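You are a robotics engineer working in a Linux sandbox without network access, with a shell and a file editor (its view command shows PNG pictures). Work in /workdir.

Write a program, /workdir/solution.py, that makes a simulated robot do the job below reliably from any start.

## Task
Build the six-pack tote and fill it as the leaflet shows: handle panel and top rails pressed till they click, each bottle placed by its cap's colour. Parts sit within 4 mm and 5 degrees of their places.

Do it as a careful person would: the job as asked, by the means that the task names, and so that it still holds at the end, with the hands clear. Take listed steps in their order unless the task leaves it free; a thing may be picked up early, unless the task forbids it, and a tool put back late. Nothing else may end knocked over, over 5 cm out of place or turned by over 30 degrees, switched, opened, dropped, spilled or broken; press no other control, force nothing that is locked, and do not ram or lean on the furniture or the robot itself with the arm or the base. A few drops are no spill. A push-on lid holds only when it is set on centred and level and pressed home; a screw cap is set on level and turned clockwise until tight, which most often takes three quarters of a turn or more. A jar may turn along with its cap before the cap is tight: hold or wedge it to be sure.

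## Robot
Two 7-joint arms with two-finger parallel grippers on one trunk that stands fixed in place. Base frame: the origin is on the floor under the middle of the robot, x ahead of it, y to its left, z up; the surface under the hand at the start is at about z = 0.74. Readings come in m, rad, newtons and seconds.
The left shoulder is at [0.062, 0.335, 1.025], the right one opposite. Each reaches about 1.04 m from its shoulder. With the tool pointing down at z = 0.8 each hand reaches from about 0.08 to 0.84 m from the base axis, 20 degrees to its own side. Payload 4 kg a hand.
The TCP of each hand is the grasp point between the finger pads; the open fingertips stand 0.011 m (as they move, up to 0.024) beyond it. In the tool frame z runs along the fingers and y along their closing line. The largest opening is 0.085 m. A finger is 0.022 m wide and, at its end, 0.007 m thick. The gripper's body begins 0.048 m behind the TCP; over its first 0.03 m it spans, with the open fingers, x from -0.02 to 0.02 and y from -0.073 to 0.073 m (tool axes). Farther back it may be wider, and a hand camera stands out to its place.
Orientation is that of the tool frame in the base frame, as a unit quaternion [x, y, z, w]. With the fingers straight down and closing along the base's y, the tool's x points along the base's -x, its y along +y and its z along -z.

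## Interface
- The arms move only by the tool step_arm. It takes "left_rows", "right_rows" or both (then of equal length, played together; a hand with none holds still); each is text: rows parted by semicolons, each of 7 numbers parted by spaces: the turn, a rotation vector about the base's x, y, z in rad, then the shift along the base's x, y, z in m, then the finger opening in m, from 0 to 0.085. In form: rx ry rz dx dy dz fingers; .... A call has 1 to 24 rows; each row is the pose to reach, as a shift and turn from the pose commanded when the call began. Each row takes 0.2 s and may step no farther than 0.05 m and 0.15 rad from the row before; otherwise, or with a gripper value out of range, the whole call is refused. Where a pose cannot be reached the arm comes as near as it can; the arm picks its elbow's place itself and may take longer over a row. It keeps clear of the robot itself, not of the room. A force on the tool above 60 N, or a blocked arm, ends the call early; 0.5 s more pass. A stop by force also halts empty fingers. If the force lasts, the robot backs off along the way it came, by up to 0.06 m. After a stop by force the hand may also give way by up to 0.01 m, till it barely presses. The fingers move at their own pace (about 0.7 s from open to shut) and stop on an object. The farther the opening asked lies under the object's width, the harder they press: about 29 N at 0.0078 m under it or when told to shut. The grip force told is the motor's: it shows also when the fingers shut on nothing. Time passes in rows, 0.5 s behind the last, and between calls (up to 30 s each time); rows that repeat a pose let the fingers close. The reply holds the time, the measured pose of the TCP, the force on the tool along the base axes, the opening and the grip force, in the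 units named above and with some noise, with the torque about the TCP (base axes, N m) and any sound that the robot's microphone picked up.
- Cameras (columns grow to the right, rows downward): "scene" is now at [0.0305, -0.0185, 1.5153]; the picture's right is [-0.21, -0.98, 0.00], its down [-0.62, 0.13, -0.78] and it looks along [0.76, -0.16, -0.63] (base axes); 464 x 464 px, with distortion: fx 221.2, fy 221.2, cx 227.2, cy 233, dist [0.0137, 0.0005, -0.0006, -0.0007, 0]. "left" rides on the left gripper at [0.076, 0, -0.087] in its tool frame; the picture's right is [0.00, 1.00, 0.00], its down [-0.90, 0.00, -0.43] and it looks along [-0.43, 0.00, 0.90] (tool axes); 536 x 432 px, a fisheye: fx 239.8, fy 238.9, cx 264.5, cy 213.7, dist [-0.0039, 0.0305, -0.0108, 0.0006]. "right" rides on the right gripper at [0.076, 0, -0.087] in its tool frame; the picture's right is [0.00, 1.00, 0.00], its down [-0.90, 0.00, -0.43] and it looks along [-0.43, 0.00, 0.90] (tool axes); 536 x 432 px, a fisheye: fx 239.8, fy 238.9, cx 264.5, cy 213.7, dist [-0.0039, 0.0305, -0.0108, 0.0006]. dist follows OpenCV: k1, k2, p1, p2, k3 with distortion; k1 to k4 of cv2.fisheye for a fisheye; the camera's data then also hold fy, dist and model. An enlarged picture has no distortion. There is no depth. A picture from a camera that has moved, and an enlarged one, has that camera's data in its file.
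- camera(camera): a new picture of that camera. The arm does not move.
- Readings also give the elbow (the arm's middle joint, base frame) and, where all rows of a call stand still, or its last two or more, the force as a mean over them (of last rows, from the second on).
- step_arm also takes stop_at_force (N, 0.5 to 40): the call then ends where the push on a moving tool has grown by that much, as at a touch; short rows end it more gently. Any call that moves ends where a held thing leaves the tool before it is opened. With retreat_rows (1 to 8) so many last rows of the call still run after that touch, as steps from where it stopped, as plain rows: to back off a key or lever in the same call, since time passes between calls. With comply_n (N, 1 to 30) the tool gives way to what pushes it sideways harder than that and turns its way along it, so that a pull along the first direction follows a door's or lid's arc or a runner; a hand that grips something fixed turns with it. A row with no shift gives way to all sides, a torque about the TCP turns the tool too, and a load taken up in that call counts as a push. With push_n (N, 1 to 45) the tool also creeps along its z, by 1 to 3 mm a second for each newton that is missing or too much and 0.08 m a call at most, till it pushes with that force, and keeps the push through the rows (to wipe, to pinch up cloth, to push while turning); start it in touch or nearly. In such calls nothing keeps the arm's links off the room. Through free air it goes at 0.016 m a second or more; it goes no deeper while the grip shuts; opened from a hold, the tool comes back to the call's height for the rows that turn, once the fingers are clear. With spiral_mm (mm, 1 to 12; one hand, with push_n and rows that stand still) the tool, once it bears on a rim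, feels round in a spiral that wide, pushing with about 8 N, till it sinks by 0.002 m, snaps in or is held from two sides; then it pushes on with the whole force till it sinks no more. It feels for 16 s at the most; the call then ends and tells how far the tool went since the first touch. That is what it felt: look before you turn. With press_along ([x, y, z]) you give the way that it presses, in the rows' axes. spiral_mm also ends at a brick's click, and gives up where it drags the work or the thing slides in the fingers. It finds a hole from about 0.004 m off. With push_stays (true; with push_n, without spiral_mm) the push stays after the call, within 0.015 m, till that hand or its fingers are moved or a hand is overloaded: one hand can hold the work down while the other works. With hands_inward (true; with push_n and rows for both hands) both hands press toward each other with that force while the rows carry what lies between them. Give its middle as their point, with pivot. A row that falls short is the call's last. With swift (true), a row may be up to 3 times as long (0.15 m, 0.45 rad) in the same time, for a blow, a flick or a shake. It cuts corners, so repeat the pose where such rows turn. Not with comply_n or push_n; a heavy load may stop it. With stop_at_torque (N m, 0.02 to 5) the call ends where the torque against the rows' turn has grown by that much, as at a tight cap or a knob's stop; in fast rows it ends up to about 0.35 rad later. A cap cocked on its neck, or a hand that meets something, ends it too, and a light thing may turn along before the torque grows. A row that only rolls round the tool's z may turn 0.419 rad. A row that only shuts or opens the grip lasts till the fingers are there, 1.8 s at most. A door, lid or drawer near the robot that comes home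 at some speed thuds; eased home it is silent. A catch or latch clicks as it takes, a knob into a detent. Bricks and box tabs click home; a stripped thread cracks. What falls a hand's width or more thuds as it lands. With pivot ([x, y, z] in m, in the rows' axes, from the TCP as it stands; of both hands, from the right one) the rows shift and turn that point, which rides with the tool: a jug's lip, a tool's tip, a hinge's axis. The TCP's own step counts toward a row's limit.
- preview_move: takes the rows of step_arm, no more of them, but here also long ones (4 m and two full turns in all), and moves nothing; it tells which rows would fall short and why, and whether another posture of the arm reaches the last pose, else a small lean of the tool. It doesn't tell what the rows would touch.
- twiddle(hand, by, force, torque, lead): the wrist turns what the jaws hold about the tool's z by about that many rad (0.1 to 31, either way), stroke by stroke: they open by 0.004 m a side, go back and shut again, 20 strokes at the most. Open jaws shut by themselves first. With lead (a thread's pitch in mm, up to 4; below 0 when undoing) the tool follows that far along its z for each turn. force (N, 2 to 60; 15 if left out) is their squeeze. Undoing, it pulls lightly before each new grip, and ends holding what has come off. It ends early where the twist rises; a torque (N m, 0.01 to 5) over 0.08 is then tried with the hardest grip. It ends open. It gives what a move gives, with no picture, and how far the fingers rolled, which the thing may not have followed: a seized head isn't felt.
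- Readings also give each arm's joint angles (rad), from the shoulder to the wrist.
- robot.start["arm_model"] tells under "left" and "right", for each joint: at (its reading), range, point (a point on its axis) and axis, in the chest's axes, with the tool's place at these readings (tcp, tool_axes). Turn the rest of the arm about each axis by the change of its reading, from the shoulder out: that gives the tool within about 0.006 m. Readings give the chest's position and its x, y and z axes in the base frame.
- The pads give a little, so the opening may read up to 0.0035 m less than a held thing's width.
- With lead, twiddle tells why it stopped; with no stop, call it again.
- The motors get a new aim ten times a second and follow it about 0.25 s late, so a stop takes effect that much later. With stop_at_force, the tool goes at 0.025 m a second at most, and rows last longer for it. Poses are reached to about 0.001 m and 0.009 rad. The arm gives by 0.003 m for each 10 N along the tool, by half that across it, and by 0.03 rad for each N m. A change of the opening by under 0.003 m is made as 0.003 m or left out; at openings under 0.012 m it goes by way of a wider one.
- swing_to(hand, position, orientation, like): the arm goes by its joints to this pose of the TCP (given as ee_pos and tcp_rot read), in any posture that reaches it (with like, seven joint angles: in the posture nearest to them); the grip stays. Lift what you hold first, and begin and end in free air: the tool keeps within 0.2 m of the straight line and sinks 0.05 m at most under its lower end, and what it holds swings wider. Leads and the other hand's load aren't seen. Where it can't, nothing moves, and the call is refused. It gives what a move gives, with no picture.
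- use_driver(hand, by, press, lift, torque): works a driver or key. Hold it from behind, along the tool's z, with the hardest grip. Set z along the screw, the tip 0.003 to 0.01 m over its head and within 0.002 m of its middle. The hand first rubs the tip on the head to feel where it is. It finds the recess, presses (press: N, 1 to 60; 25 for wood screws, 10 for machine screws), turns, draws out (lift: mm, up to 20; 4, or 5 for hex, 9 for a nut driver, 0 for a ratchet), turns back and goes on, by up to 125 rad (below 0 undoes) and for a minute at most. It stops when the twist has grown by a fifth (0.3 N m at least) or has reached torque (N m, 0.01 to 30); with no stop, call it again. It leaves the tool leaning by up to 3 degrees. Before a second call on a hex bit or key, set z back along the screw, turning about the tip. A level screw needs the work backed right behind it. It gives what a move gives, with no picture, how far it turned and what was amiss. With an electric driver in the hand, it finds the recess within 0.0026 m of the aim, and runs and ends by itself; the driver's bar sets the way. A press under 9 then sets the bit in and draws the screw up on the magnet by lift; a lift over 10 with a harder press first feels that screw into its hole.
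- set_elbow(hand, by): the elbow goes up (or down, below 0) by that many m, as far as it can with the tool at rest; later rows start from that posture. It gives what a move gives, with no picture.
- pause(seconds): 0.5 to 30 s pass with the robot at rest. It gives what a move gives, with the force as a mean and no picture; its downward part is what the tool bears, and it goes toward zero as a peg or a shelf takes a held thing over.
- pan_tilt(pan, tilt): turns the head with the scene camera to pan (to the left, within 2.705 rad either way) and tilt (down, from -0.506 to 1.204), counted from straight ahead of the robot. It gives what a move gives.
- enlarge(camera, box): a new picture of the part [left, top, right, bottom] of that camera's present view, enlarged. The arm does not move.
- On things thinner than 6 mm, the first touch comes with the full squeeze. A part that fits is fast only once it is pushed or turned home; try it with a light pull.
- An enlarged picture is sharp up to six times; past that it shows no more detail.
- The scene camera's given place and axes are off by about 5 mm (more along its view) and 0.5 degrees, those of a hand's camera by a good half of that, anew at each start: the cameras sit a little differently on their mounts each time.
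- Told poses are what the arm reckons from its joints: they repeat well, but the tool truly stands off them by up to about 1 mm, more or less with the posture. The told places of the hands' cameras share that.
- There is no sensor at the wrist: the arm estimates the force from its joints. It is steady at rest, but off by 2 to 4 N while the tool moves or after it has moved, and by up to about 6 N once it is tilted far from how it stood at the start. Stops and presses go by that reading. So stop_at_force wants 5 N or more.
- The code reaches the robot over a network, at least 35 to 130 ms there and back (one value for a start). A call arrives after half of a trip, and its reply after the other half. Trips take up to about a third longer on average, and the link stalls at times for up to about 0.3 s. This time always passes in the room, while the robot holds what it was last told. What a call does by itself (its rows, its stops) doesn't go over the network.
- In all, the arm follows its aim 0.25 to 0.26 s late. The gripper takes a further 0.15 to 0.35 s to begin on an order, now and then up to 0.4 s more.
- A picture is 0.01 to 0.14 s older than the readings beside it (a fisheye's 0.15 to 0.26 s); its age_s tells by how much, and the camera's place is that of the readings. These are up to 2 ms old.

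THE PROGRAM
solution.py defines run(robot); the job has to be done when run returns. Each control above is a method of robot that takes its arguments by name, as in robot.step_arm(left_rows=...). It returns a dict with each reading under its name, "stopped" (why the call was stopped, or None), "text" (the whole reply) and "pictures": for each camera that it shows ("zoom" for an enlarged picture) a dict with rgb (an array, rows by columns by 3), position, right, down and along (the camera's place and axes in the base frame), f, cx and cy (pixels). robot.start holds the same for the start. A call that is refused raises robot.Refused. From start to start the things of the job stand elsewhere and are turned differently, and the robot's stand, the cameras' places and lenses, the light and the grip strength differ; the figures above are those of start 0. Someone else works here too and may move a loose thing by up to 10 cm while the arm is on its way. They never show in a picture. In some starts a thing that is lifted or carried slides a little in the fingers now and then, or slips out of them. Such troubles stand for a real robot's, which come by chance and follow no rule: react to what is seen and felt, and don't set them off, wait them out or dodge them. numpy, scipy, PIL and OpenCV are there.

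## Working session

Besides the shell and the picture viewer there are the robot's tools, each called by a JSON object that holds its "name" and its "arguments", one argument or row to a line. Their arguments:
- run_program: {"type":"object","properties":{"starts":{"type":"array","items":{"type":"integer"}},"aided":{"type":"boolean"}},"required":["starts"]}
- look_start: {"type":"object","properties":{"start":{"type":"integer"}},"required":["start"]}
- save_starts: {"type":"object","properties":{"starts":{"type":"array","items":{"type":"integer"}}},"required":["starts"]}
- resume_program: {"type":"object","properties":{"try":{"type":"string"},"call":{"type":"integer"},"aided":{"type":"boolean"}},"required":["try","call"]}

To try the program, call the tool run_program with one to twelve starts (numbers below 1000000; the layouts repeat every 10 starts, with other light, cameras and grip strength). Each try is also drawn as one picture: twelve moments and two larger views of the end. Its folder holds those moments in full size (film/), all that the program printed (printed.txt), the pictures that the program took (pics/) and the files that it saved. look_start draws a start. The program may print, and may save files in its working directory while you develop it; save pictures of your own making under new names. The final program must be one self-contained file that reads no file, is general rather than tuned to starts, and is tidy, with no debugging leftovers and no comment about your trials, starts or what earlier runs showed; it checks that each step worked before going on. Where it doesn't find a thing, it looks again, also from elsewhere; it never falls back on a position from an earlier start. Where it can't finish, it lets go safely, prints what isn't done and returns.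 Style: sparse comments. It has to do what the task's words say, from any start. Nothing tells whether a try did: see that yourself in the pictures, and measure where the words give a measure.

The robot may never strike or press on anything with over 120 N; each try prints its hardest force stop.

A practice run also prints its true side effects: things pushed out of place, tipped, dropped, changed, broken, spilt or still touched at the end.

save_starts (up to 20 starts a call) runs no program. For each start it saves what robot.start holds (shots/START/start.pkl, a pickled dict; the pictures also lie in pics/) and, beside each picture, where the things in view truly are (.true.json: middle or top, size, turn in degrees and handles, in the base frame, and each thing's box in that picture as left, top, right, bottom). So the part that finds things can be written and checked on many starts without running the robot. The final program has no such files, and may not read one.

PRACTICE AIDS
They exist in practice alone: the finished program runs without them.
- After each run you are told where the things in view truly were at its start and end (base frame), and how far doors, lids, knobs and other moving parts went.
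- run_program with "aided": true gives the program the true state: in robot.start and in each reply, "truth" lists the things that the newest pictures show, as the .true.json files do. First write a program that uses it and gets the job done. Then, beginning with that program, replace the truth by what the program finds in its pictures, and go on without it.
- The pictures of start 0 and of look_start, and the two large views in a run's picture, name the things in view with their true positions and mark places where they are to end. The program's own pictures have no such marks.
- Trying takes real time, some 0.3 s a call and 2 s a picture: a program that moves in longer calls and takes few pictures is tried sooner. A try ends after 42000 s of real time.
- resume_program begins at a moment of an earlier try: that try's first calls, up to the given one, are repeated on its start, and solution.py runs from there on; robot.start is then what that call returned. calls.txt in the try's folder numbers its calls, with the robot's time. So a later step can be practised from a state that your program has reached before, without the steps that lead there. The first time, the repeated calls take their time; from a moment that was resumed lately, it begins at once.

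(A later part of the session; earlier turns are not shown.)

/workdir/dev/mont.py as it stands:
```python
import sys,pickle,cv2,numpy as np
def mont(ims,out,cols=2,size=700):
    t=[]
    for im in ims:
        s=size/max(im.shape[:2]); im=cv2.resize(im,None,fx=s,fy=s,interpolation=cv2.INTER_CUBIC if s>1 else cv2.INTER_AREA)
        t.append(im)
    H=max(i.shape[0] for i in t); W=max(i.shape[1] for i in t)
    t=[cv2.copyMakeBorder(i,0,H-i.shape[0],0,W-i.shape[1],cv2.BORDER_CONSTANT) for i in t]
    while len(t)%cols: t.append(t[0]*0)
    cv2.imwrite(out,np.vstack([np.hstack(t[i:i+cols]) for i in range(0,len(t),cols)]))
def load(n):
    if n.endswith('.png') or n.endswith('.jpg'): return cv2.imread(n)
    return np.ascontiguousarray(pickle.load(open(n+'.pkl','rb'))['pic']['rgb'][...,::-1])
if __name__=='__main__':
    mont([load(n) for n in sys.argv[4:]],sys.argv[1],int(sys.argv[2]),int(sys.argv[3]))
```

View /workdir/runs/049_start160/film.png

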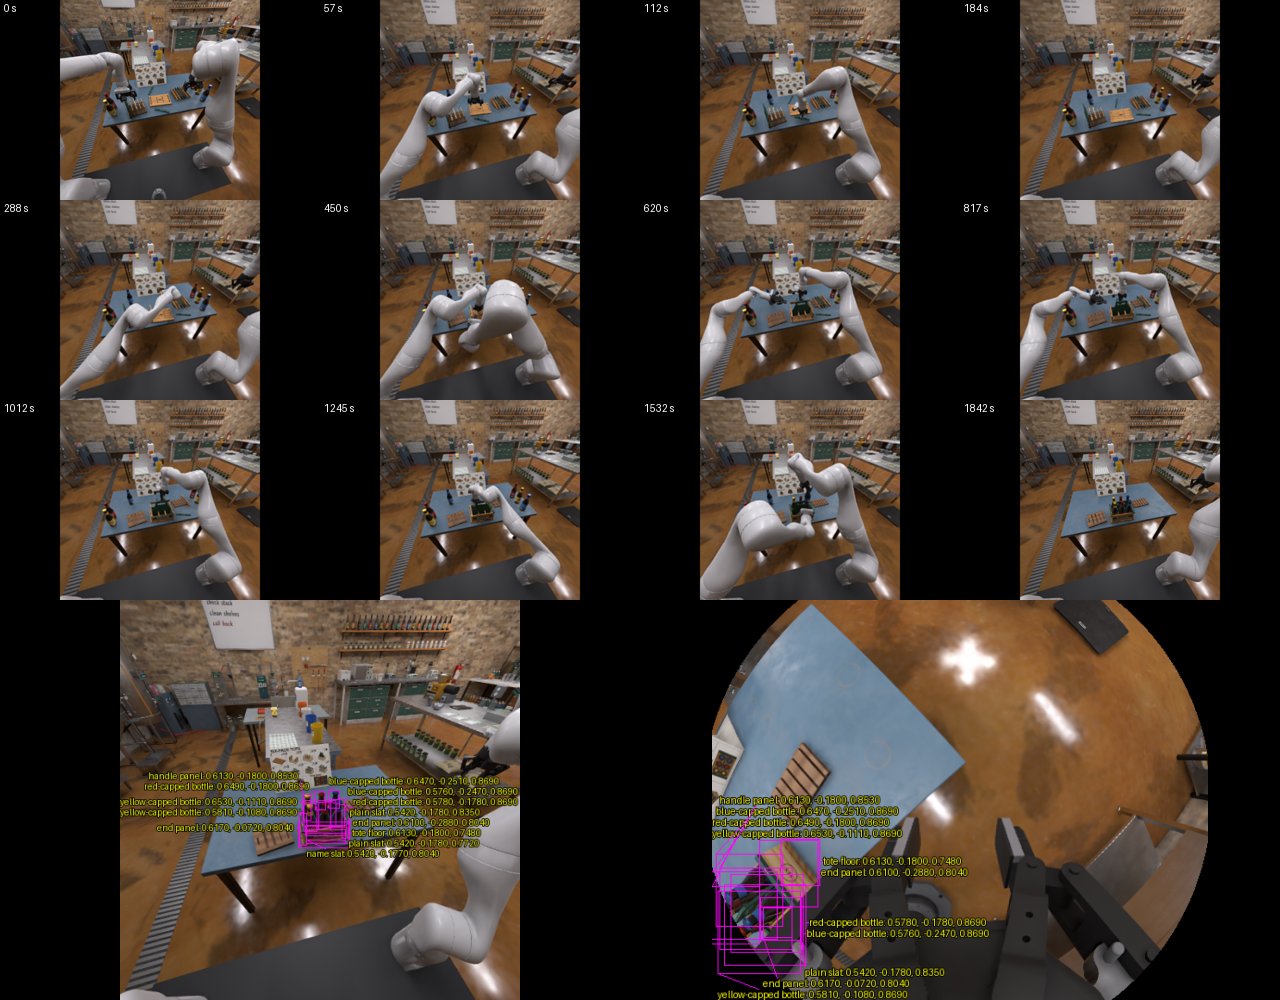

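```bash
cd /workdir; F=""; for s in 160 161 162 163 164 165 166 167 168 169; do f=$(ls runs/049_start$s/pics/*_zoom.png | sort -t/ -k4 -n | tail -1); echo $f; F="$F $f"; done; python3 dev/mont.py /tmp/ends.png 4 480 $F; for s in 160 161 ; do ls runs/049_start$s/pics/*.png | sort -t/ -k4 -n | tail -12; done
```

```text
runs/049_start160/pics/1208_zoom.png
runs/049_start161/pics/1245_zoom.png
runs/049_start162/pics/1290_zoom.png
runs/049_start163/pics/1144_zoom.png
runs/049_start164/pics/1225_zoom.png
runs/049_start165/pics/1137_zoom.png
runs/049_start166/pics/1269_zoom.png
runs/049_start167/pics/1256_zoom.png
runs/049_start168/pics/1193_zoom.png
runs/049_start169/pics/1221_zoom.png
runs/049_start160/pics/1185_left.png
runs/049_start160/pics/1186_zoom.png
runs/049_start160/pics/1193_zoom.png
runs/049_start160/pics/1194_left.png
runs/049_start160/pics/1195_right.png
runs/049_start160/pics/1198_zoom.png
runs/049_start160/pics/1199_left.png
runs/049_start160/pics/1200_right.png
runs/049_start160/pics/1207_zoom.png
runs/049_start160/pics/1208_zoom.png
runs/049_start160/pics/1212_left.png
runs/049_start160/pics/1217_right.png
runs/049_start161/pics/1222_left.png
runs/049_start161/pics/1223_zoom.png
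runs/049_start161/pics/1230_zoom.png
runs/049_start161/pics/1231_left.png
runs/049_start161/pics/1232_right.png
runs/049_start161/pics/1235_zoom.png
runs/049_start161/pics/1236_left.png
runs/049_start161/pics/1237_right.png
runs/049_start161/pics/1244_zoom.png
runs/049_start161/pics/1245_zoom.png
runs/049_start161/pics/1249_left.png
runs/049_start161/pics/1254_right.png
```

View /tmp/ends.png

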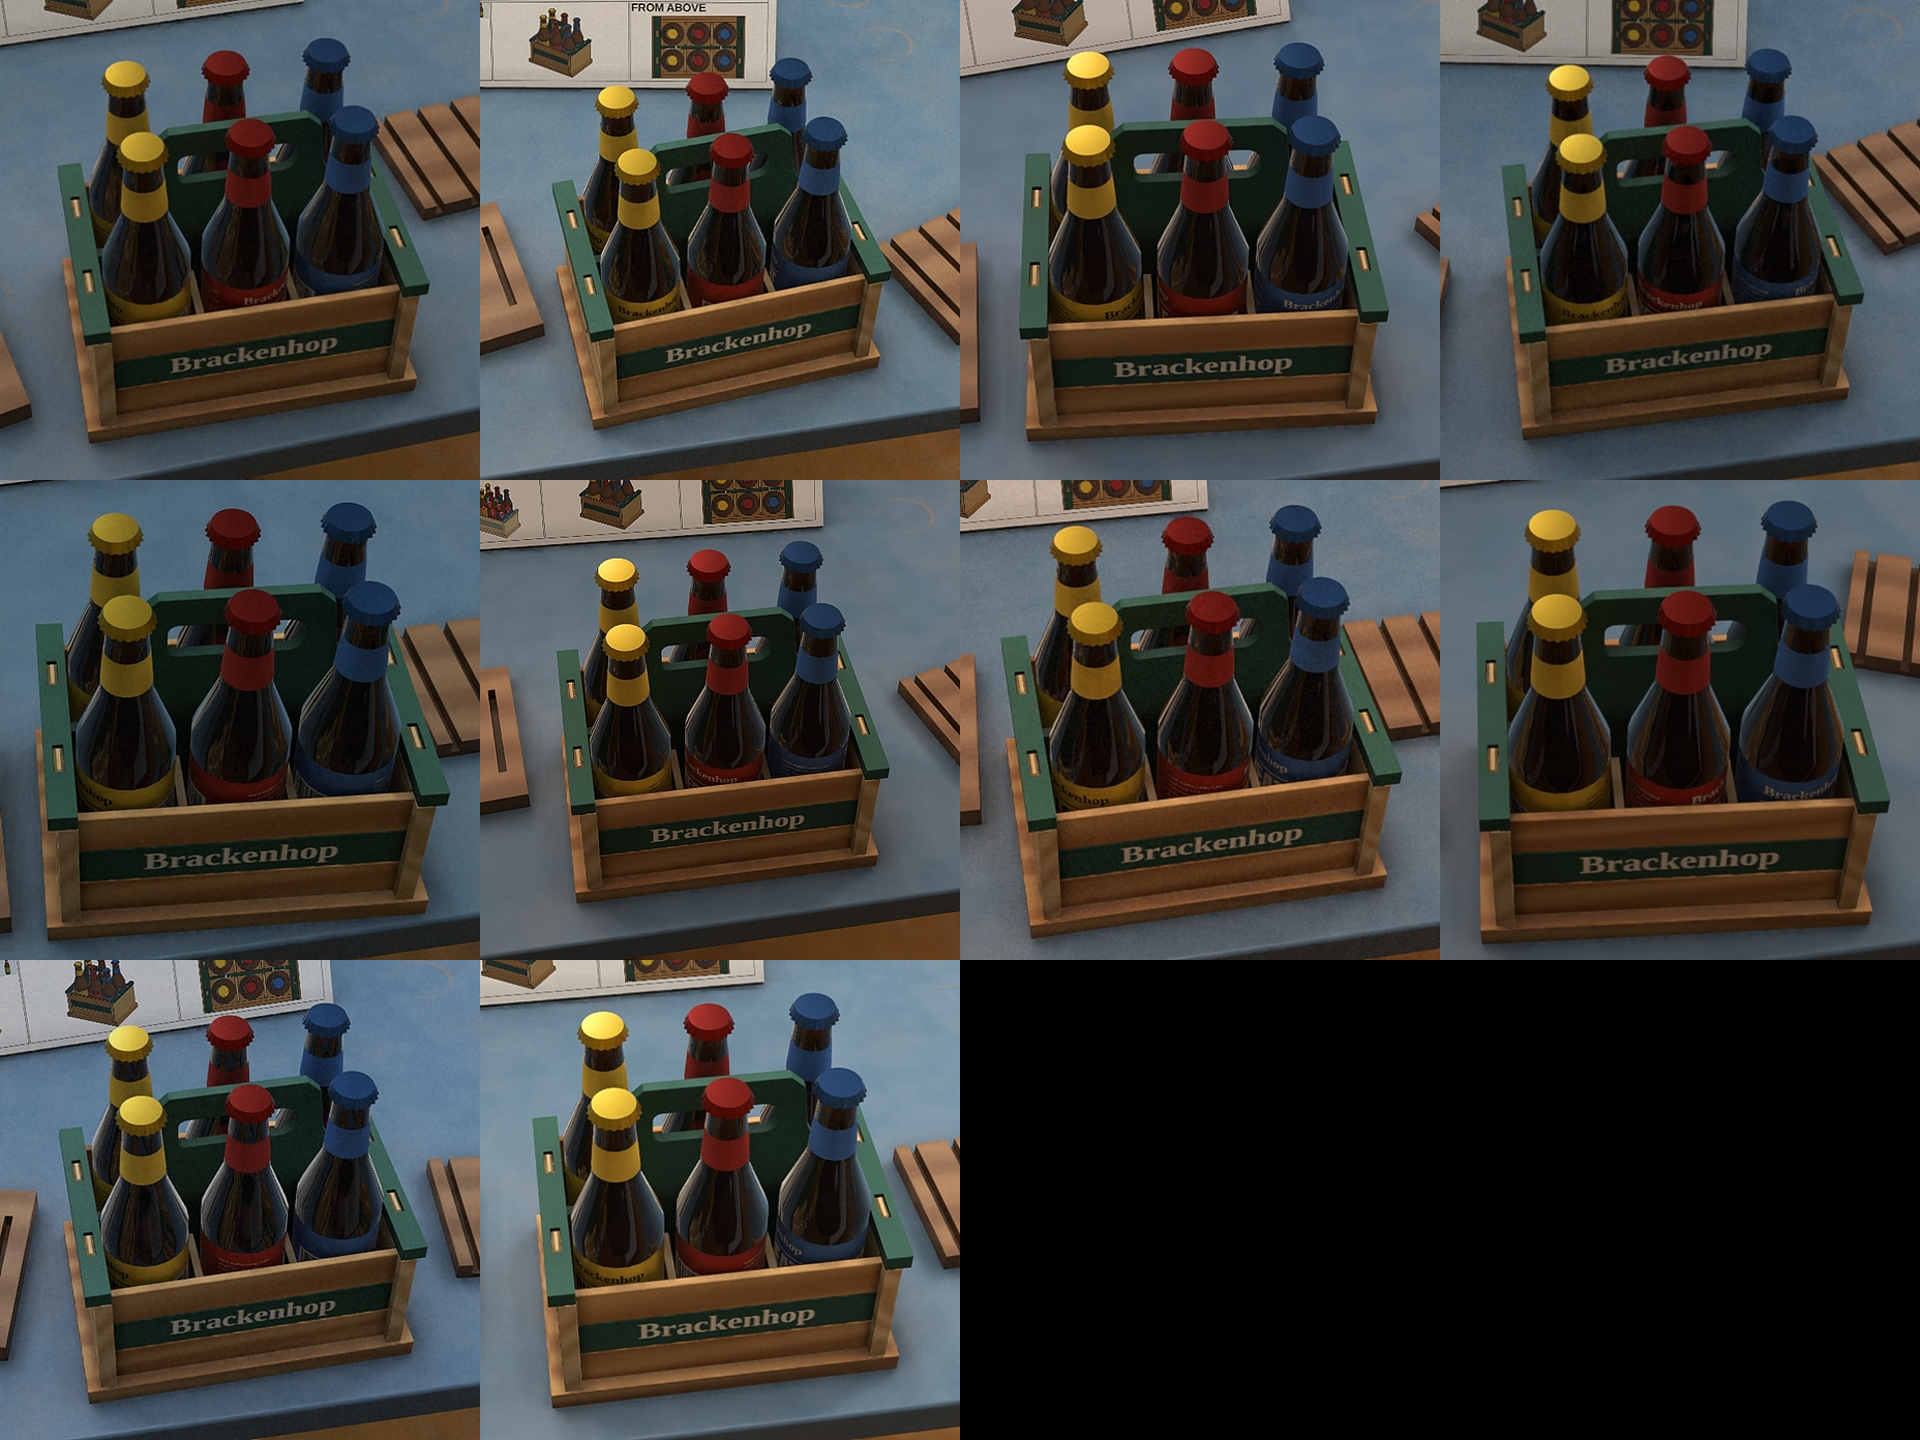

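```bash
cd /workdir; cp solution.py /tmp/final_v33_tested.py; cp solution.py dev/final_v33_tested.py; sed -n 420,760p src/h_job.py
```

```text
                      for place, room in zip(places, clear(places[:, None] + corners).min(1)) if room > 0.015 and place[0] < 0.85]
        return Stage(sorted(spots, key=lambda spot: spot[1])[:120], self.around(thing), [min(width + 0.012, WIDE), width], 0.03)

    def set_aside(self, arm):
        """Puts what a hand holds down on the bare table."""
        thing = arm.load
        level = flat(0, 0, 0, yaw_of(thing.T)) if thing.T[2, 2] > 0.95 or thing.round else thing.T
        spots = self.free_spots(thing, [turn("z", yaw) @ level[:3, :3] for yaw in (0, -30, 30, -60, 60)], arm.held_width)
        plan = self.choose([(inv(arm.hold), 0)], anywhere(), spots, [arm])
        if not plan:
            raise Trouble(f"there is no room to put the {thing.name} down")
        self.put_down(arm, plan.goal)

    # ------------------------------------------------------------ getting fallen parts back

    def pickings(self, thing, poses):
        """Ways to take a part, at one of these poses, by whatever edges offer."""
        return merge(*(self.plans(holds, Stage(poses, self.around(thing), [min(width + 0.012, WIDE), width], 0.045, away=thing.away), anywhere())
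                       for width, holds in pinches(thing.kind).items()), key=lambda plan: plan.cost)

    def meeting(self, thing, holder, grasp, width, last):
        """Where and how the other hand can take a part over; it has a goal if that grasp suits the last stage."""
        def beside(grasp, width, *widths):
            return anywhere(hand_at(grasp, width) + hand_at(backed(grasp, 0.04), width), widths, 4 * MM)

        taker, kind, eye = self.other(holder), thing.kind, self.eyes.place("scene")[:3, 3]
        first, final = beside(grasp, min(width + 0.012, WIDE), kind.wide + 0.006, kind.thickness), self.choose(grasps(kind), anywhere(), last)
        stages = [(last, 0), (beside(final.grasp, kind.wide + 0.006, kind.wide), 3), (anywhere(), 4)] if final else []
        for stage, extra in stages:
            tried = []
            for plan in islice(self.plans(pinches(kind)[kind.thickness] if extra else grasps(kind), first, stage, [taker]), 60):
                if all(apart(plan.grasp, other)[1] > 12 for other in tried) and len(tried) < 8:
                    tried.append(plan.grasp)
                    found = midair([(holder, grasp), (taker, plan.grasp)], thing, self.around(thing), self.height, eye)
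                    if found:
                        return plan._replace(cost=plan.cost + found[0] + extra, start=found[1], goal=None if extra else plan.goal)

    def hand_over(self, holder, last):
        """Passes a part from hand to hand till one holds it by its top edge, fit for the last stage."""
        thing = holder.load
        thing.fallen = True
        if thing.round:
            return self.go_on(holder, last)
        for _ in range(8):
            plan = self.meeting(thing, holder, inv(holder.hold), holder.held_width, last)
            if not plan:
                self.set_aside(holder)
                break
            taker = plan.arm
            note("MEET", holder.name, plan.cost, plan.start, plan.start @ inv(holder.hold), plan.start @ plan.grasp, plan.goal is not None)
            self.park(taker)
            taker.grip(plan.widths[0])
            self.travel(holder, plan.start @ inv(holder.hold), 0.025)
            if not self.gauge(holder):
                continue
            self.travel(taker, backed(thing.T @ plan.grasp, 0.06))
            if not self.gauge(holder):
                continue
            self.close_on(thing, plan)
            holder.load = None
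            holder.grip(min(holder.held_width + 0.012, WIDE))
            holder.move(backed(holder.aim, 0.06), speed=0.008)
            self.park(holder)
            holder = taker
            if self.gauge(holder) and plan.goal is not None:
                thing.bound, thing.fallen = inv(self.floor.T) @ plan.goal, False
                return
        raise Trouble(f"the {thing.name} does not pass from hand to hand")

    def go_on(self, arm, last):
        """Goes on with a bottle that has slid in the fingers if it is close to the tote; else sets it down to take it afresh."""
        bottle = arm.load
        close = self.clearance(self.floor.placed())(bottle.T[:3, 3]) < 0.04 and bottle.T[2, 3] > self.floor.T[2, 3] - 5 * MM
        plan = close and self.choose([(inv(arm.hold), 0)], anywhere(), last, [arm])
        if not plan:
            self.set_aside(arm)
            raise Trouble(f"the {bottle.name} keeps sliding")
        bottle.bound, bottle.fallen = inv(self.floor.T) @ plan.goal, False

    def slides(self, thing, tries):
        """Steps along the table that would give a fallen part more room, the best first; long ones after short ones have failed."""
        known, points = self.around(thing), apply(thing.T, thing.shape.skin[0])
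        relief, middle, face = Relief(known, self.height), points.mean(0), thing.T[:3, 1] * np.sign(thing.T[2, 1])
        level = levelled(thing.T, thing.shape.skin[0].mean(0)) if face[2] > 0.75 else thing.T
        clear = self.clearance([(shape, T) for shape, T in known if apply(T, shape.hull)[:, 2].max() > points[:, 2].min() + 3 * MM])
        lying, goals = apply(level, thing.shape.skin[0]), []
        for heading in math.atan2(face[1], face[0]) / DEG + (np.arange(0, 360, 15) if face[2] > 0.75 else np.r_[80:101:5, 260:281:5]):
            way = turn("z", heading)[:, 0]
            for distance in np.arange(0.03, min(leeway(np.vstack([points, apply(thing.T, thing.shape.wires)]), way, known), 0.19), 0.015):
                step = distance * way
                if not self.on_table([middle + step], 0.07)[0] and step[0] < 0:
                    break
                cost = (3 - 4 * tries) * distance - 20 * min(clear(lying + step).min(), 0.06) + 8 * max((middle + step)[0] - 0.66, 0)
                rise = relief.rise((lying + step)[None])[0] * (face[2] > 0.75)
                goals.append((shifted(level, step + rise * UP), cost))
        goals = sorted(goals, key=lambda goal: goal[1])[:max(len(goals) // 2, 30):len(goals) // 60 + 1]
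        for T in chain((plan.start for plan in islice(self.pickings(thing, goals), 8)), (T for T, _ in goals)):
            yield (T - level)[:3, 3] * (1, 1, 0)

    def drag(self, thing, tries):
        """Slides a fallen part to where there is room to take it, with the closed fingertips on top of it or behind it."""
        points, normals = apply(thing.T, thing.shape.skin[0]), unit(thing.shape.skin[1]) @ thing.T[:3, :3].T
        wires, middle, back, tried = apply(thing.T, thing.shape.wires), points.mean(0), inv(thing.T), []
        tops = points[(normals[:, 2] > 0.85) & (np.ptp(wires[:, 2]) < 0.045)]
        tops = tops[np.argsort(np.linalg.norm((tops - middle)[:, :2], axis=1))[:25:3]]
        pressed = [(back @ T, cost + 20 * np.linalg.norm((point - middle)[:2])) for point in tops for T, cost in on_top(point, (0, 15, 30, 45))]

        def from_behind(way):
            across = np.cross(way, UP)
            heights = {max(middle[2] - depth * MM, wires[:, 2].min() + least * MM) for depth, least in ((0, 3.5), (14, 2), (28, 2))}
            for aside, height in product(np.arange(-3, 4) * 0.007, heights):
                met = wires[(np.abs((wires - middle) @ across - aside) < 0.009) & (wires[:, 2] > height + MM)]
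                tip = middle + (((met - middle) @ way).min(initial=0) - 0.02) * way + aside * across
                for heading, lean in product(range(0, 360, 45), (0, 8, 16, 28, 40)) if len(met) else ():
                    tip[2] = height + 0.011 * math.sin(lean * DEG)
                    T = backed(pose(tip, pointing(math.atan2(way[1], way[0]) / DEG + heading, lean)), 0.024)
                    if gap(hand_at(shifted(T, 0.025 * way), 0)[:1], thing.placed(), 0) < -2 * MM:
                        yield back @ T, lean / 60 + 30 * abs(aside) + 1.5 * (height > min(heights))

        def stroke(holds, step, obstacles):
            ends = Stage([(thing.T, 0)], obstacles, [0], 0.045), Stage([(shifted(thing.T, step), 0)], self.around(thing), [0], 0.045)
            return next((plan for plan in islice(self.plans(holds, *ends), 20) if all(
                gap(hand_at(shifted(thing.T, s * step) @ plan.grasp, 0), self.around(thing)) > MM for s in np.linspace(0, 1, 12))), None)

        for step in self.slides(thing, tries):
            if len(tried) < 12 and all(np.linalg.norm(step - other) > 0.01 for other in tried):
                tried.append(step)
        strokes = chain(((stroke(from_behind(unit(step)), step + 0.01 * unit(step), self.around()), step, False) for step in tried),
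                        ((stroke(pressed, step, self.around(thing)), step, True) for step in tried))
        plan, step, pressing = next((option for option in strokes if option[0]), (None,) * 3)
        if not plan:
            self.lose(thing)
            raise Trouble(f"the {thing.name} lies where no hand gets at it")
        note("DRAG", plan.arm.name, bool(pressing), step / MM, thing.T @ plan.grasp)
        self.approach(thing, plan)
        arm, T = plan.arm, thing.T @ plan.grasp
        arm.move(raised(T, 0.012), speed=0.005, stop_at_force=8)
        if pressing:
            self.draw(arm, T, step)
        else:
            arm.move(T, speed=0.003, stop_at_force=6)
            arm.move(shifted(arm.aim, step + 0.01 * unit(step)), speed=0.005, stop_at_force=12)
            arm.move(shifted(arm.aim, -0.005 * unit(step)), raised(arm.aim, 0.06), speed=0.01)
        thing.origin, thing.T = thing.T, shifted(thing.T, step)
        self.lose(thing)

    def stand_up(self, bottle):
        """Raises a bottle that has fallen over by its neck, with its foot on the table."""
        known, axis = self.around(bottle), bottle.T[:3, 2]
        relief, hinge = Relief(known, self.height), unit(np.cross(axis, UP))

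        def way(step):
            for share in np.linspace(0, 1, 10)[1:]:
                turned = Rotation.from_rotvec(share * math.acos(axis[2]) * hinge).as_matrix()
                T = pose(bottle.T[:3, 3] + share * step, turned @ bottle.T[:3, :3])
                yield raised(T, relief.rise(apply(T, bottle.shape.wires)[None])[0] + 2 * MM)

        clear, steps = self.clearance(known[:-1]), np.c_[grid(np.zeros(2), 0.18, 0.03), np.zeros(169)]
        steps = [step for step in steps if clear(bottle.T[:3, 3] + step) > 0.045 and step @ axis >= 2 * abs(step @ hinge)]
        for step in sorted(steps, key=lambda step: np.linalg.norm(step) + 3 * max(bottle.T[0, 3] + step[0] - 0.75, 0))[:12]:
            poses = list(way(step))
            upright = Stage([(poses[-1], 0)], known, [bottle.kind.wide], 0.03)
            for plan in islice(self.plans(grasps(bottle.kind), self.standing(bottle), upright), 12):
                if all(plan.arm.slack(T @ plan.grasp) > 0 and gap(hand_at(T @ plan.grasp, 0.03), known) > 2 * MM for T in poses):
                    note("STAND", plan.arm.name, plan.cost, step / MM, bottle.T @ plan.grasp)
                    self.approach(bottle, plan)
                    self.close_on(bottle, plan)
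                    plan.arm.carry(*[between(bottle.T @ inv(plan.start), np.eye(4), s) @ T for s, T in zip(np.linspace(0, 1, 9), poses)], speed=0.012)
                    plan.arm.carry(raised(poses[-1], -3 * MM), speed=0.003, stop_at_force=6)
                    self.release(plan.arm)
                    bottle.origin = bottle.T
                    return self.lose(bottle)
        self.lose(bottle)
        raise Trouble(f"the {bottle.name} lies where no hand gets at it")

    def pass_on(self, thing, last):
        """Takes a part by any edge and hands it over till its grip suits the last stage; tells whether there was a way."""
        options = []
        for plan in islice(self.pickings(thing, [(thing.T, 0)]), 80):
            if len(options) < 6 and all(plan.arm is not other.arm or apart(plan.grasp, other.grasp)[1] > 25
                                        or apart(plan.grasp, other.grasp)[0] > 40 for _, other in options):
                then = self.meeting(thing, plan.arm, plan.grasp, plan.widths[1], last)
                options.append((plan.cost + (then.cost if then else 99), plan))
        note("options", np.array([cost for cost, _ in options]))
        cost, plan = min(options, key=lambda option: option[0], default=(99, None))
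        if cost < 90:
            note("PICK", plan.arm.name, plan.cost, plan.widths[1] / MM, thing.T @ plan.grasp)
            self.take(thing, plan)
            self.hand_over(plan.arm, last)
        return cost < 90

    def retrieve(self, thing, last):
        """Gets a fallen part back into a hand, held by its top edge, fit for the last stage."""
        for tries in range(4):
            self.review()
            if thing.round and thing.T[2, 2] < 0.9:
                self.stand_up(thing)
                continue
            plan = self.choose(grasps(thing.kind), self.standing(thing), last)
            if plan:
                note("DIRECT", plan.arm.name, plan.cost)
                bound = inv(self.floor.T) @ plan.goal
                self.take(thing, plan)
                if max(apart(inv(plan.arm.hold), plan.grasp)) < 8:
                    thing.bound, thing.fallen = bound, False
                    return
                return self.hand_over(plan.arm, last)
            if thing.round:
                plan = self.choose(grasps(thing.kind), self.standing(thing), anywhere())
                if not plan:
                    break
                self.take(thing, plan)
                self.set_aside(plan.arm)
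                continue
            if self.pass_on(thing, last):
                return
            self.drag(thing, tries)
        raise Trouble(f"the {thing.name} cannot be taken up again")

    def lay_rails(self):
        """Sees that the hands are empty and that the loose rails lie flat on the table."""
        if self.holder:
            self.set_aside(self.holder)
        self.review()
        for rail in self.loose(TOP_RAIL):
            if rail.fallen:
                self.retrieve(rail, self.free_spots(rail, [turn("z", yaw) for yaw in range(0, 360, 30)], TOP_RAIL.thickness))
                self.put_down(self.holder, self.floor.T @ rail.bound)

    # ------------------------------------------------------------ fitting parts

    def place_of(self, kind, seat):
        """The pose of a seat, going by the end panels where they hold the part."""
        T = self.floor.T @ seat
        ends = {t.seat[1, 3] > 0: t.T @ inv(t.seat) for t in self.things if t.kind is END_PANEL and t.seat is not None}
        if kind is TOP_RAIL:
            return ends[seat[1, 3] > 0] @ seat
        if kind in GROOVED:
            a, b = (apply(ends[side > 0], (seat[0, 3], side * END_AT * MM, WALL * MM)) for side in (-1, 1))
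            along = (b - a) * np.sign(seat[1, 0])
            return flat(*(a + b)[:2] / 2, T[2, 3], np.arctan2(along[1], along[0]) / DEG)
        return T

    def watch(self, holder, goal):
        """Brings the other hand's camera to where it best sees the held part meet the tote."""
        marks = self.marks(holder.load, goal)
        aims = product([points.mean(0) for points in marks[::2]], (20, 35, 50, 65, 78), (0.1, 0.16))
        self.vantage(self.other(holder), aims, marks, [self.eyes.place(holder.name)[:3, 3]], holder.pieces(goal @ inv(holder.hold)))

    def marks(self, held, goal):
        """Points of the held part, and of the tote, round each end of the edge that goes in first."""
        own, tote = (np.vstack([apply(T, shape.wires) for shape, T in pieces])
                     for pieces in (held.placed(), pieces_of(self.family(self.floor))))
        half, marks = held.shape.hull[:, 0].max(), []
        for side in (-1, 1):
            spot = apply(self.over(held.kind, goal, 0), (side * half, 0, 0))
            for points in (own, tote):
                marks.append(points[np.argsort(np.linalg.norm(points - spot, axis=1))[:40:2]])
        return marks

    def sight(self, thing, goal, reach, holder=None):
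        """Measures the tote and a part over or in it, in the same pictures."""
        tote = [t for t in self.family(self.floor) if t is not thing]
        marks = np.vstack(self.marks(thing, goal))
        views = [self.eyes.look("scene", np.vstack([thing.corners(), together(tote).corners()]))]
        for name, arm in self.arms.items():
            if not arm.resting:
                eye = self.eyes.place(name)[:3, 3]
                shown = marks[~hidden(eye, marks, pieces_of(self.things) + hand_at(arm.T, arm.width)[:1], -0.7 * MM)]
                views.append(self.eyes.look(name, shown if reach < 5 and len(shown) > 8 else None, 0.02))
        doubt = spread(3, 3, 3, 2, 2, 0.001) if thing.round else IN_HAND if holder else spread(1.5, 1.5, 2, 1, 1, 1)

        def fitted():
            grip = pose(inv(thing.T)[:3] @ holder.T[:, 3]) if holder else np.eye(4)
            body = Body([(shape, inv(grip) @ T) for shape, T in thing.pieces], thing.T @ grip, doubt)
            whole = together(tote, ON_TABLE * 0.5)
            fit(views, [whole, body], self.around(thing, *tote), (reach, 2, 1.2), CAMERA_DOUBT)
            note("sight", whole.support, whole.seen, body.support, body.seen, offset(self.floor.T, whole.T) / spread(1, 1, 1, 1, 1, 1),
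                 offset(thing.T @ grip, body.T) / spread(1, 1, 1, 1, 1, 1))
            return whole, body, grip

        whole, body, grip = first = fitted()
        if body.support < 0.78 and whole.support > 0.55 and not thing.round:
            heights = np.arange(0, np.clip((thing.T - goal)[2, 3], 0, 0.08) + 0.04, 0.015)
            self.match(thing, views, [thing.T] + (self.swung(holder, range(-33, 34, 6)) if holder else [
                raised(tilted(goal, (0, 0, 0), pitch), height) for height, pitch in product(heights, (0, -4, 4, -9, 9))]))
            second = fitted()
            whole, body, grip = second if second[1].support > body.support + 0.06 else first
        if min(whole.support, body.support) < 0.5:
            return False
        put(tote, whole.T)
        ends = [t for t in tote if t.kind is END_PANEL]
        if holder and thing.kind in GROOVED + (TOP_RAIL,):
            bodies = [Body(END, self.floor.T @ t.seat, IN_TOTE) for t in ends]
            fit(views, bodies + [body], self.around(thing, *ends), (2, 1.2))
            for end, fitted in zip(ends, bodies):
                end.T = fitted.T
        thing.T = body.T @ inv(grip)
        if holder:
            holder.hold = inv(holder.T) @ thing.T
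        return True

    def arrive(self, arm, T):
        """Brings the load down to a pose, again and again till it is there exactly."""
        foot = arm.load.shape.hull
        foot = foot[foot[:, 2] < foot[:, 2].min() + MM]
        for _ in range(4):
            arm.carry(shifted(T, 7 * MM * UP), T, T, speed=0.004)
            miss = np.abs(apply(T, foot) - apply(arm.load.T, foot))[:, :2].max()
            if miss < 0.35 * MM:
                break

    def off_seat(self, thing, T):
        """How far the corners of a part, or a bottle's middle, are off their places: sideways, and the highest."""
        corners = thing.shape.ball[0][None] if thing.round else thing.shape.hull
        misses = apply(thing.T, corners) - apply(T, corners)
        return np.linalg.norm(misses[:, :2], axis=1).max(), misses[:, 2].max()

    def thread(self, arm, seat, shake):
        """Sets a slat or the handle panel into the grooves, one end after the other; tells whether both are in."""
        thing = arm.load
        side = np.sign(apply(inv(thing.T), self.eyes.place(arm.name)[:3, 3])[0] - inv(arm.hold)[0, 3])
        corner = np.array([side * 107.5 * MM, 0, 0])

        def at(height, inward, tilt):
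            T = self.over(thing.kind, self.place_of(thing.kind, seat), height)
            return tilted(T @ pose((-side * inward * MM, 0, 0)), corner, side * tilt)

        self.arrive(arm, at(3, 1.5, 2.6))
        if not self.sight(thing, self.place_of(thing.kind, seat), 2, arm):
            return False
        self.arrive(arm, at(2, 1.5, 2.6))
        sway = np.array([0, 1, 0, -1] * 3) * shake
        first_end = [at(0.5 - 0.4 * i, 1.5, 2.6) @ pose((0, s, 0)) for i, s in enumerate(sway)]
        second_end = [tilted(at(-4.5, -1.3, 1.3 - 0.11 * i), corner, s / 0.215 / DEG, "z") for i, s in enumerate(sway)]
        if not arm.carry(*first_end, at(-4.5, 1.5, 2.6), stop_at_force=8):
            arm.carry(at(-4.5, -1.3, 2.6), at(-4.5, -1.3, 1.5), *second_end, at(-5, -1, 0), speed=0.003, stop_at_force=10)
        note("thread", offset(at(0, 0, 0), thing.T) / spread(1, 1, 1, 1, 1, 1))
        return self.sight(thing, self.place_of(thing.kind, seat), 8, arm) and self.off_seat(thing, at(-2, 0, 0))[1] < 0

    def aim_at(self, arm, seat):
```

```bash
cd /workdir; sed -n 760,1040p src/h_job.py; cat runs/049_start160/pics/1208_zoom.json; awk '{print $4}' runs/049_start160/calls.txt | sort | uniq -c
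```

```text
    def aim_at(self, arm, seat):
        """Brings a part that goes in straight to just over its seat; tells whether it was seen there."""
        kind = arm.load.kind
        self.arrive(arm, self.over(kind, self.place_of(kind, seat), 4))
        seen = self.sight(arm.load, self.place_of(kind, seat), 2, arm)
        if seen:
            self.arrive(arm, self.over(kind, self.place_of(kind, seat), 3))
        return seen

    def insert(self, arm, seat):
        thing, kind = arm.load, arm.load.kind
        short = (7 if kind in CLICKING else 3.2) * MM

        def over(height):
            return self.over(kind, self.place_of(kind, seat), height)

        aside = 0.012 * thing.round * np.sign(seat[0, 3]) * self.floor.T[:3, 0]
        self.travel(arm, shifted(over(20), aside) @ inv(arm.hold), 0.03)
        self.watch(arm, self.place_of(kind, seat))
        for attempt in range(5):
            goal, shake = self.place_of(kind, seat), min(attempt, 2) * 0.7 * MM
            if not self.sight(thing, goal, 12, arm):
                self.find(self.floor)
                if not self.gauge(arm):
                    thing.bound = None
                raise Trouble(f"the {kind.name} is not seen over the tote")
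            if not attempt:
                stood = self.floor.T
            room = gap(hand_at(self.floor.T @ seat @ inv(arm.hold), arm.width), self.around(thing))
            note("room", room / MM, apart(stood, self.floor.T)[0])
            if room < -MM or apart(stood, self.floor.T)[0] > 10:
                thing.bound = None
                raise Trouble(f"the {kind.name} needs another grip")
            if self.thread(arm, seat, shake) if kind in GROOVED else self.aim_at(arm, seat):
                goal = self.place_of(kind, seat)
                feel = [over(0.5 - 0.15 * i) @ pose(shake * about(2, 0.9 * i)[:, 0]) for i in range(18)]
                arm.carry(*feel if shake and kind not in GROOVED else (), raised(goal, -MM), speed=0.004, stop_at_force=10)
                if short < (thing.T - goal)[2, 3] < (over(-1) - goal)[2, 3] and not thing.round:
                    note("push on", (thing.T - goal)[2, 3] / MM)
                    arm.carry(raised(goal, -MM), speed=0.003, stop_at_force=18)
                note("down", offset(goal, thing.T) / spread(1, 1, 1, 1, 1, 1), arm.force)
                if self.sight(thing, goal, 8, arm):
                    sideways, high = self.off_seat(thing, self.place_of(kind, seat))
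                    note("seat", sideways / MM, high / MM)
                    if sideways < 3 * MM and high < short or self.hangs(thing, goal):
                        return
            arm.move(raised(arm.aim, (over(14) - thing.T)[2, 3]), speed=0.008)
        raise Trouble(f"the {kind.name} does not go in")

    def hangs(self, thing, T):
        """Whether a slat is well inside both grooves, which then settle its place lengthwise."""
        corners = apply(inv(T) @ thing.T, thing.shape.hull) - thing.shape.hull
        inside = (thing.kind in (PLAIN, NAMED) and np.abs(corners[:, 1]).max() < 2.5 * MM and np.abs(corners[:, 0]).max() < 0.03
                  and (T[2, 3] - self.floor.T[2, 3]) + corners[:, 2].max() < (WALL - 8) * MM)
        if inside and not self.holder:
            thing.T = thing.T @ pose((-corners[:, 0].mean(), 0, 0))
        return inside

    def hover(self, thing, along=0):
        """Brings the closed fingertips well over a place on a part's top edge; tells the plan for touching it there."""
        holds = [(fingertips_at((along + aside, 0, thing.kind.top), heading, lean), lean / 20 + 20 * abs(aside))
                 for heading, lean, aside in product(range(0, 360, 90), (0, 8, 16, 24), (0, -0.012, 0.012))]
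        plan = self.choose(holds, Stage([(thing.T, 0)], self.around(thing), [0], 0.03), anywhere())
        if not plan:
            raise Trouble(f"no hand gets at the {thing.name}")
        self.park(self.other(plan.arm))
        plan.arm.grip(0)
        self.travel(plan.arm, raised(thing.T @ plan.grasp, 0.03))
        return plan

    def touch(self, thing, along):
        """Brings the closed fingertips close to a place on a part's top edge; tells the arm and the pose at which they touch."""
        plan = self.hover(thing, along)
        self.check(thing)
        plan.arm.move(raised(thing.T @ plan.grasp, 0.012), speed=0.005)
        return plan.arm, thing.T @ plan.grasp

    def tamp(self, thing):
        """Pushes down the higher end of a part that has stuck short of its seat."""
        seat, half = self.floor.T @ thing.seat, thing.shape.hull[:, 0].max()
        along = 0.65 * half * np.sign(thing.T[2, 0]) * (abs(thing.T[2, 0]) > 0.01)
        arm, touch = self.touch(thing, along)
        high = (apply(thing.T, (along, 0, 0)) - seat[:3, 3])[2]
        arm.move(raised(touch, -high - 4 * MM), speed=0.003, stop_at_force=14 + 4 * min(self.setbacks, 4))
        note("tamped", along, high / MM, (arm.T - touch)[:3, 3] / MM)
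        thing.T = between(thing.T, seat, np.clip((touch - arm.T)[2, 3] / max(high, MM), 0, 1))
        arm.move(raised(touch, 0.03), speed=0.01)

    def press(self, thing):
        """Presses a part home till it clicks."""
        self.review()
        arm, touch = self.touch(thing, (0, 0.03, -0.03)[self.setbacks % 3])
        force = arm.force
        arm.move(raised(touch, -0.008), speed=0.002, stop_at_force=6)
        for _ in range(14):
            stopped = arm.move(raised(arm.aim, -4 * MM), speed=0.002)
            if self.clicks() or stopped or (arm.force - force)[2] > 50 or (touch - arm.T)[2, 3] > 0.014:
                break
        note("pressed", (arm.T - touch)[:3, 3] / MM, arm.force - force, self.clicks())
        arm.move(raised(touch, 0.04), speed=0.01)
        if not self.clicks():
            raise Trouble(f"the {thing.name} does not click")

    def clicks(self):
        return sum("snap" in sound or "click" in sound for arm in self.arms.values() for sound in arm.heard)

    def check(self, thing):
        """Tells whether a part is down in its seat; one that is not even in line with it counts as fallen."""
        if all(arm.resting for arm in self.arms.values()):
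            with suppress(Trouble):
                self.hover(thing)
        seen = self.sight(thing, self.floor.T @ thing.seat, 5)
        if not seen:
            self.find(self.floor)
            with suppress(Trouble):
                self.hover(thing)
            seen = self.sight(thing, self.floor.T @ thing.seat, 8)
        seat = self.floor.T @ thing.seat
        hanging = self.hangs(thing, seat)
        sideways, high = self.off_seat(thing, seat)
        note("CHECK", thing.name, seen, offset(seat, thing.T) / spread(1, 1, 1, 1, 1, 1))
        if not seen or not hanging and (sideways > 6 * MM or high > 9 * MM):
            thing.origin = seat
            self.lose(thing)
            raise Trouble(f"the {thing.name} does not sit in its place")
        down = sideways < 4.5 * MM and high < (7 if thing.kind in CLICKING and not self.clicks() else 3.5) * MM
        if down:
            thing.T = seat
        return down

    def adopt(self, kind, seat):
        """Counts a fallen part as put in if it is found in its seat."""
        for thing, (T, _) in product(self.loose(kind), likes(kind, seat)):
            sideways, high = self.off_seat(thing, self.floor.T @ T)
            if thing.T[2, 2] > 0.9 and (sideways < 4.5 * MM and high < 8 * MM or self.hangs(thing, self.floor.T @ T)):
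                note("ADOPT", thing.name)
                thing.base, thing.seat, thing.fallen = self.floor, T, False
                return

    def fetch(self, kind, last, relays=2):
        """Picks up a part of this kind in a grip that suits its seat."""
        for thing in self.loose(kind):
            if thing.fallen:
                return self.retrieve(thing, last())
        stage = last()
        options = [(self.choose(grasps(kind), self.standing(thing), stage), thing) for thing in self.loose(kind)]
        plan, thing = min((pair for pair in options if pair[0]), key=lambda pair: pair[0].cost, default=(None, None))
        if kind in BOTTLES.values() and relays and not (plan and by_neck(plan.grasp)):
            if any(self.bring_near(bottle, stage) for bottle in sorted(self.loose(kind), key=lambda bottle: bottle.T[0, 3])):
                self.review()
                return self.fetch(kind, last, relays - 1)
        if not plan:
            if self.setbacks and any(self.pass_on(thing, stage) for thing in self.loose(kind) if not thing.round):
                return
            self.make_room()
            raise Trouble(f"no {kind.name} can be brought to its place")
        note("PLAN", kind.name, plan.arm.name, plan.cost, plan.start @ plan.grasp, plan.goal @ plan.grasp)
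        bound = inv(self.floor.T) @ plan.goal
        self.take(thing, plan)
        thing.bound = bound

    def sitting(self, seat):
        return next((t for t in self.things if t.seat is not None and apart(t.seat, seat)[0] < 1), None)

    def missing(self):
        return [(kind, seat) for kind, seat in self.steps if not (self.sitting(seat) and self.sitting(seat).fitted)]

    def fit_next(self):
        """Takes the next part to its seat, going on from wherever an earlier attempt ended."""
        def last():
            return self.seated(kind, self.floor.T @ seat, self.around(*(t for t in self.loose(kind) if t.fallen), self.holder and self.holder.load))

        kind, seat = self.missing()[0]
        if self.holder and (self.sitting(seat) or self.holder.load.kind is not kind):
            self.set_aside(self.holder)
        if not (self.holder or self.sitting(seat)):
            self.review()
            self.adopt(kind, seat)
        if not self.sitting(seat):
            if not self.holder:
                self.fetch(kind, last)
            elif self.setbacks % 3 == 2:
                self.holder.load.bound = None
            if self.holder.load.bound is None:
                self.hand_over(self.holder, last())
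            arm, thing = self.holder, self.holder.load
            for each in self.arms.values():
                each.heard = []
            self.insert(arm, thing.bound)
            self.release(arm)
            thing.base, thing.seat = self.floor, thing.bound
        thing = self.sitting(seat)
        if not self.check(thing):
            self.tamp(thing)
        elif kind in CLICKING and not self.clicks():
            self.press(thing)
        else:
            thing.fitted = True
            return
        if not self.check(thing):
            raise Trouble(f"the {thing.name} is not down in its seat")
        thing.fitted = kind not in CLICKING or self.clicks() > 0

    def inspect(self):
        """With the hands clear, looks from all sides whether the rails and the bottles have stayed in their places."""
        self.park_free()
        self.find(self.floor)
        tote = self.family(self.floor)
        views = [self.eyes.look("scene", together(tote).corners())]
        for arm in self.arms.values():
            with suppress(Trouble):
                self.peer(arm, raised(self.floor.T, 0.1)[:3, 3], -70 * arm.side, 40, 0.26)
                views.append(self.eyes.look(arm.name))
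            self.park(arm)
        self.measure(tote, views)
        for thing in tote:
            if thing.round or thing.kind is TOP_RAIL:
                body = Body(thing.pieces, thing.T, spread(2, 2, 2, 1, 1, 0.001 if thing.round else 1))
                fit(views, [body], self.around(thing), (6, 2, 1.2), spacing=4)
                note("final", thing.name, body.support, body.seen, offset(thing.T, body.T) / spread(1, 1, 1, 1, 1, 1))
                if body.seen > 60 and (body.support < 0.35 or body.support > 0.7 and apart(body.T, thing.T)[0] > 4):
                    thing.fitted = False

    def persist(self, step):
        """Tries a step again for as long as that makes sense."""
        for self.setbacks in range(16):
            if self.setbacks % 8 == 0:
                self.barred = []
            try:
                if isinstance(self.trouble, Slipped):
                    arm, self.trouble = self.trouble.arm, None
                    self.slipped(arm)
                return step()
            except (Trouble, self.robot.Refused) as trouble:
                note("AGAIN", trouble)
                self.trouble = trouble
        raise self.trouble

    def prepare(self):
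        self.persist(self.survey)
        colours = self.persist(self.read_leaflet)
        self.steps = WOODWORK + RAILS + [(BOTTLES[colours[i]], CELLS[i]) for i in (1, 0, 2, 4, 3, 5)]
        self.persist(self.make_room)

    def build(self):
        for _ in range(2 * len(self.steps)):
            self.persist(self.fit_next)
            if not self.missing():
                self.persist(self.inspect)
            if not self.missing():
                return
        raise Trouble("parts keep coming out of their places")

    def let_go(self):
        """Puts down what is still in a hand, and takes the hands away."""
        for arm in self.arms.values():
            with suppress(Trouble, self.robot.Refused):
                if arm.load:
                    self.set_aside(arm)
            with suppress(Trouble, self.robot.Refused):
                if arm.load:
                    arm.move(raised(arm.aim, self.height - arm.load.corners()[:, 2].min()), speed=0.004, stop_at_force=6)
                    self.release(arm)
            arm.load = None
            with suppress(Trouble, self.robot.Refused):
                self.park(arm)


def run(robot):
    job = Job(robot)
    try:
        job.prepare()
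        job.build()
        print("The tote is built and filled.")
    except (Trouble, robot.Refused) as trouble:
        print(f"Stopped, as {trouble}. Not in place:", ", ".join(kind.name for kind, _ in job.missing()) or "all parts")
    finally:
        job.let_go()
{"position": [0.0286, -0.0187, 1.5114], "right": [-0.2162, -0.9764, 0.0], "down": [-0.6479, 0.1434, -0.7481], "along": [0.7305, -0.1617, -0.6635], "f": 1177.9, "cx": 179.5, "cy": 109.9, "age_s": 0.048}    182 camera
    232 enlarge
      1 pan_tilt
     47 set_elbow
    689 step_arm
      3 swing_to
```

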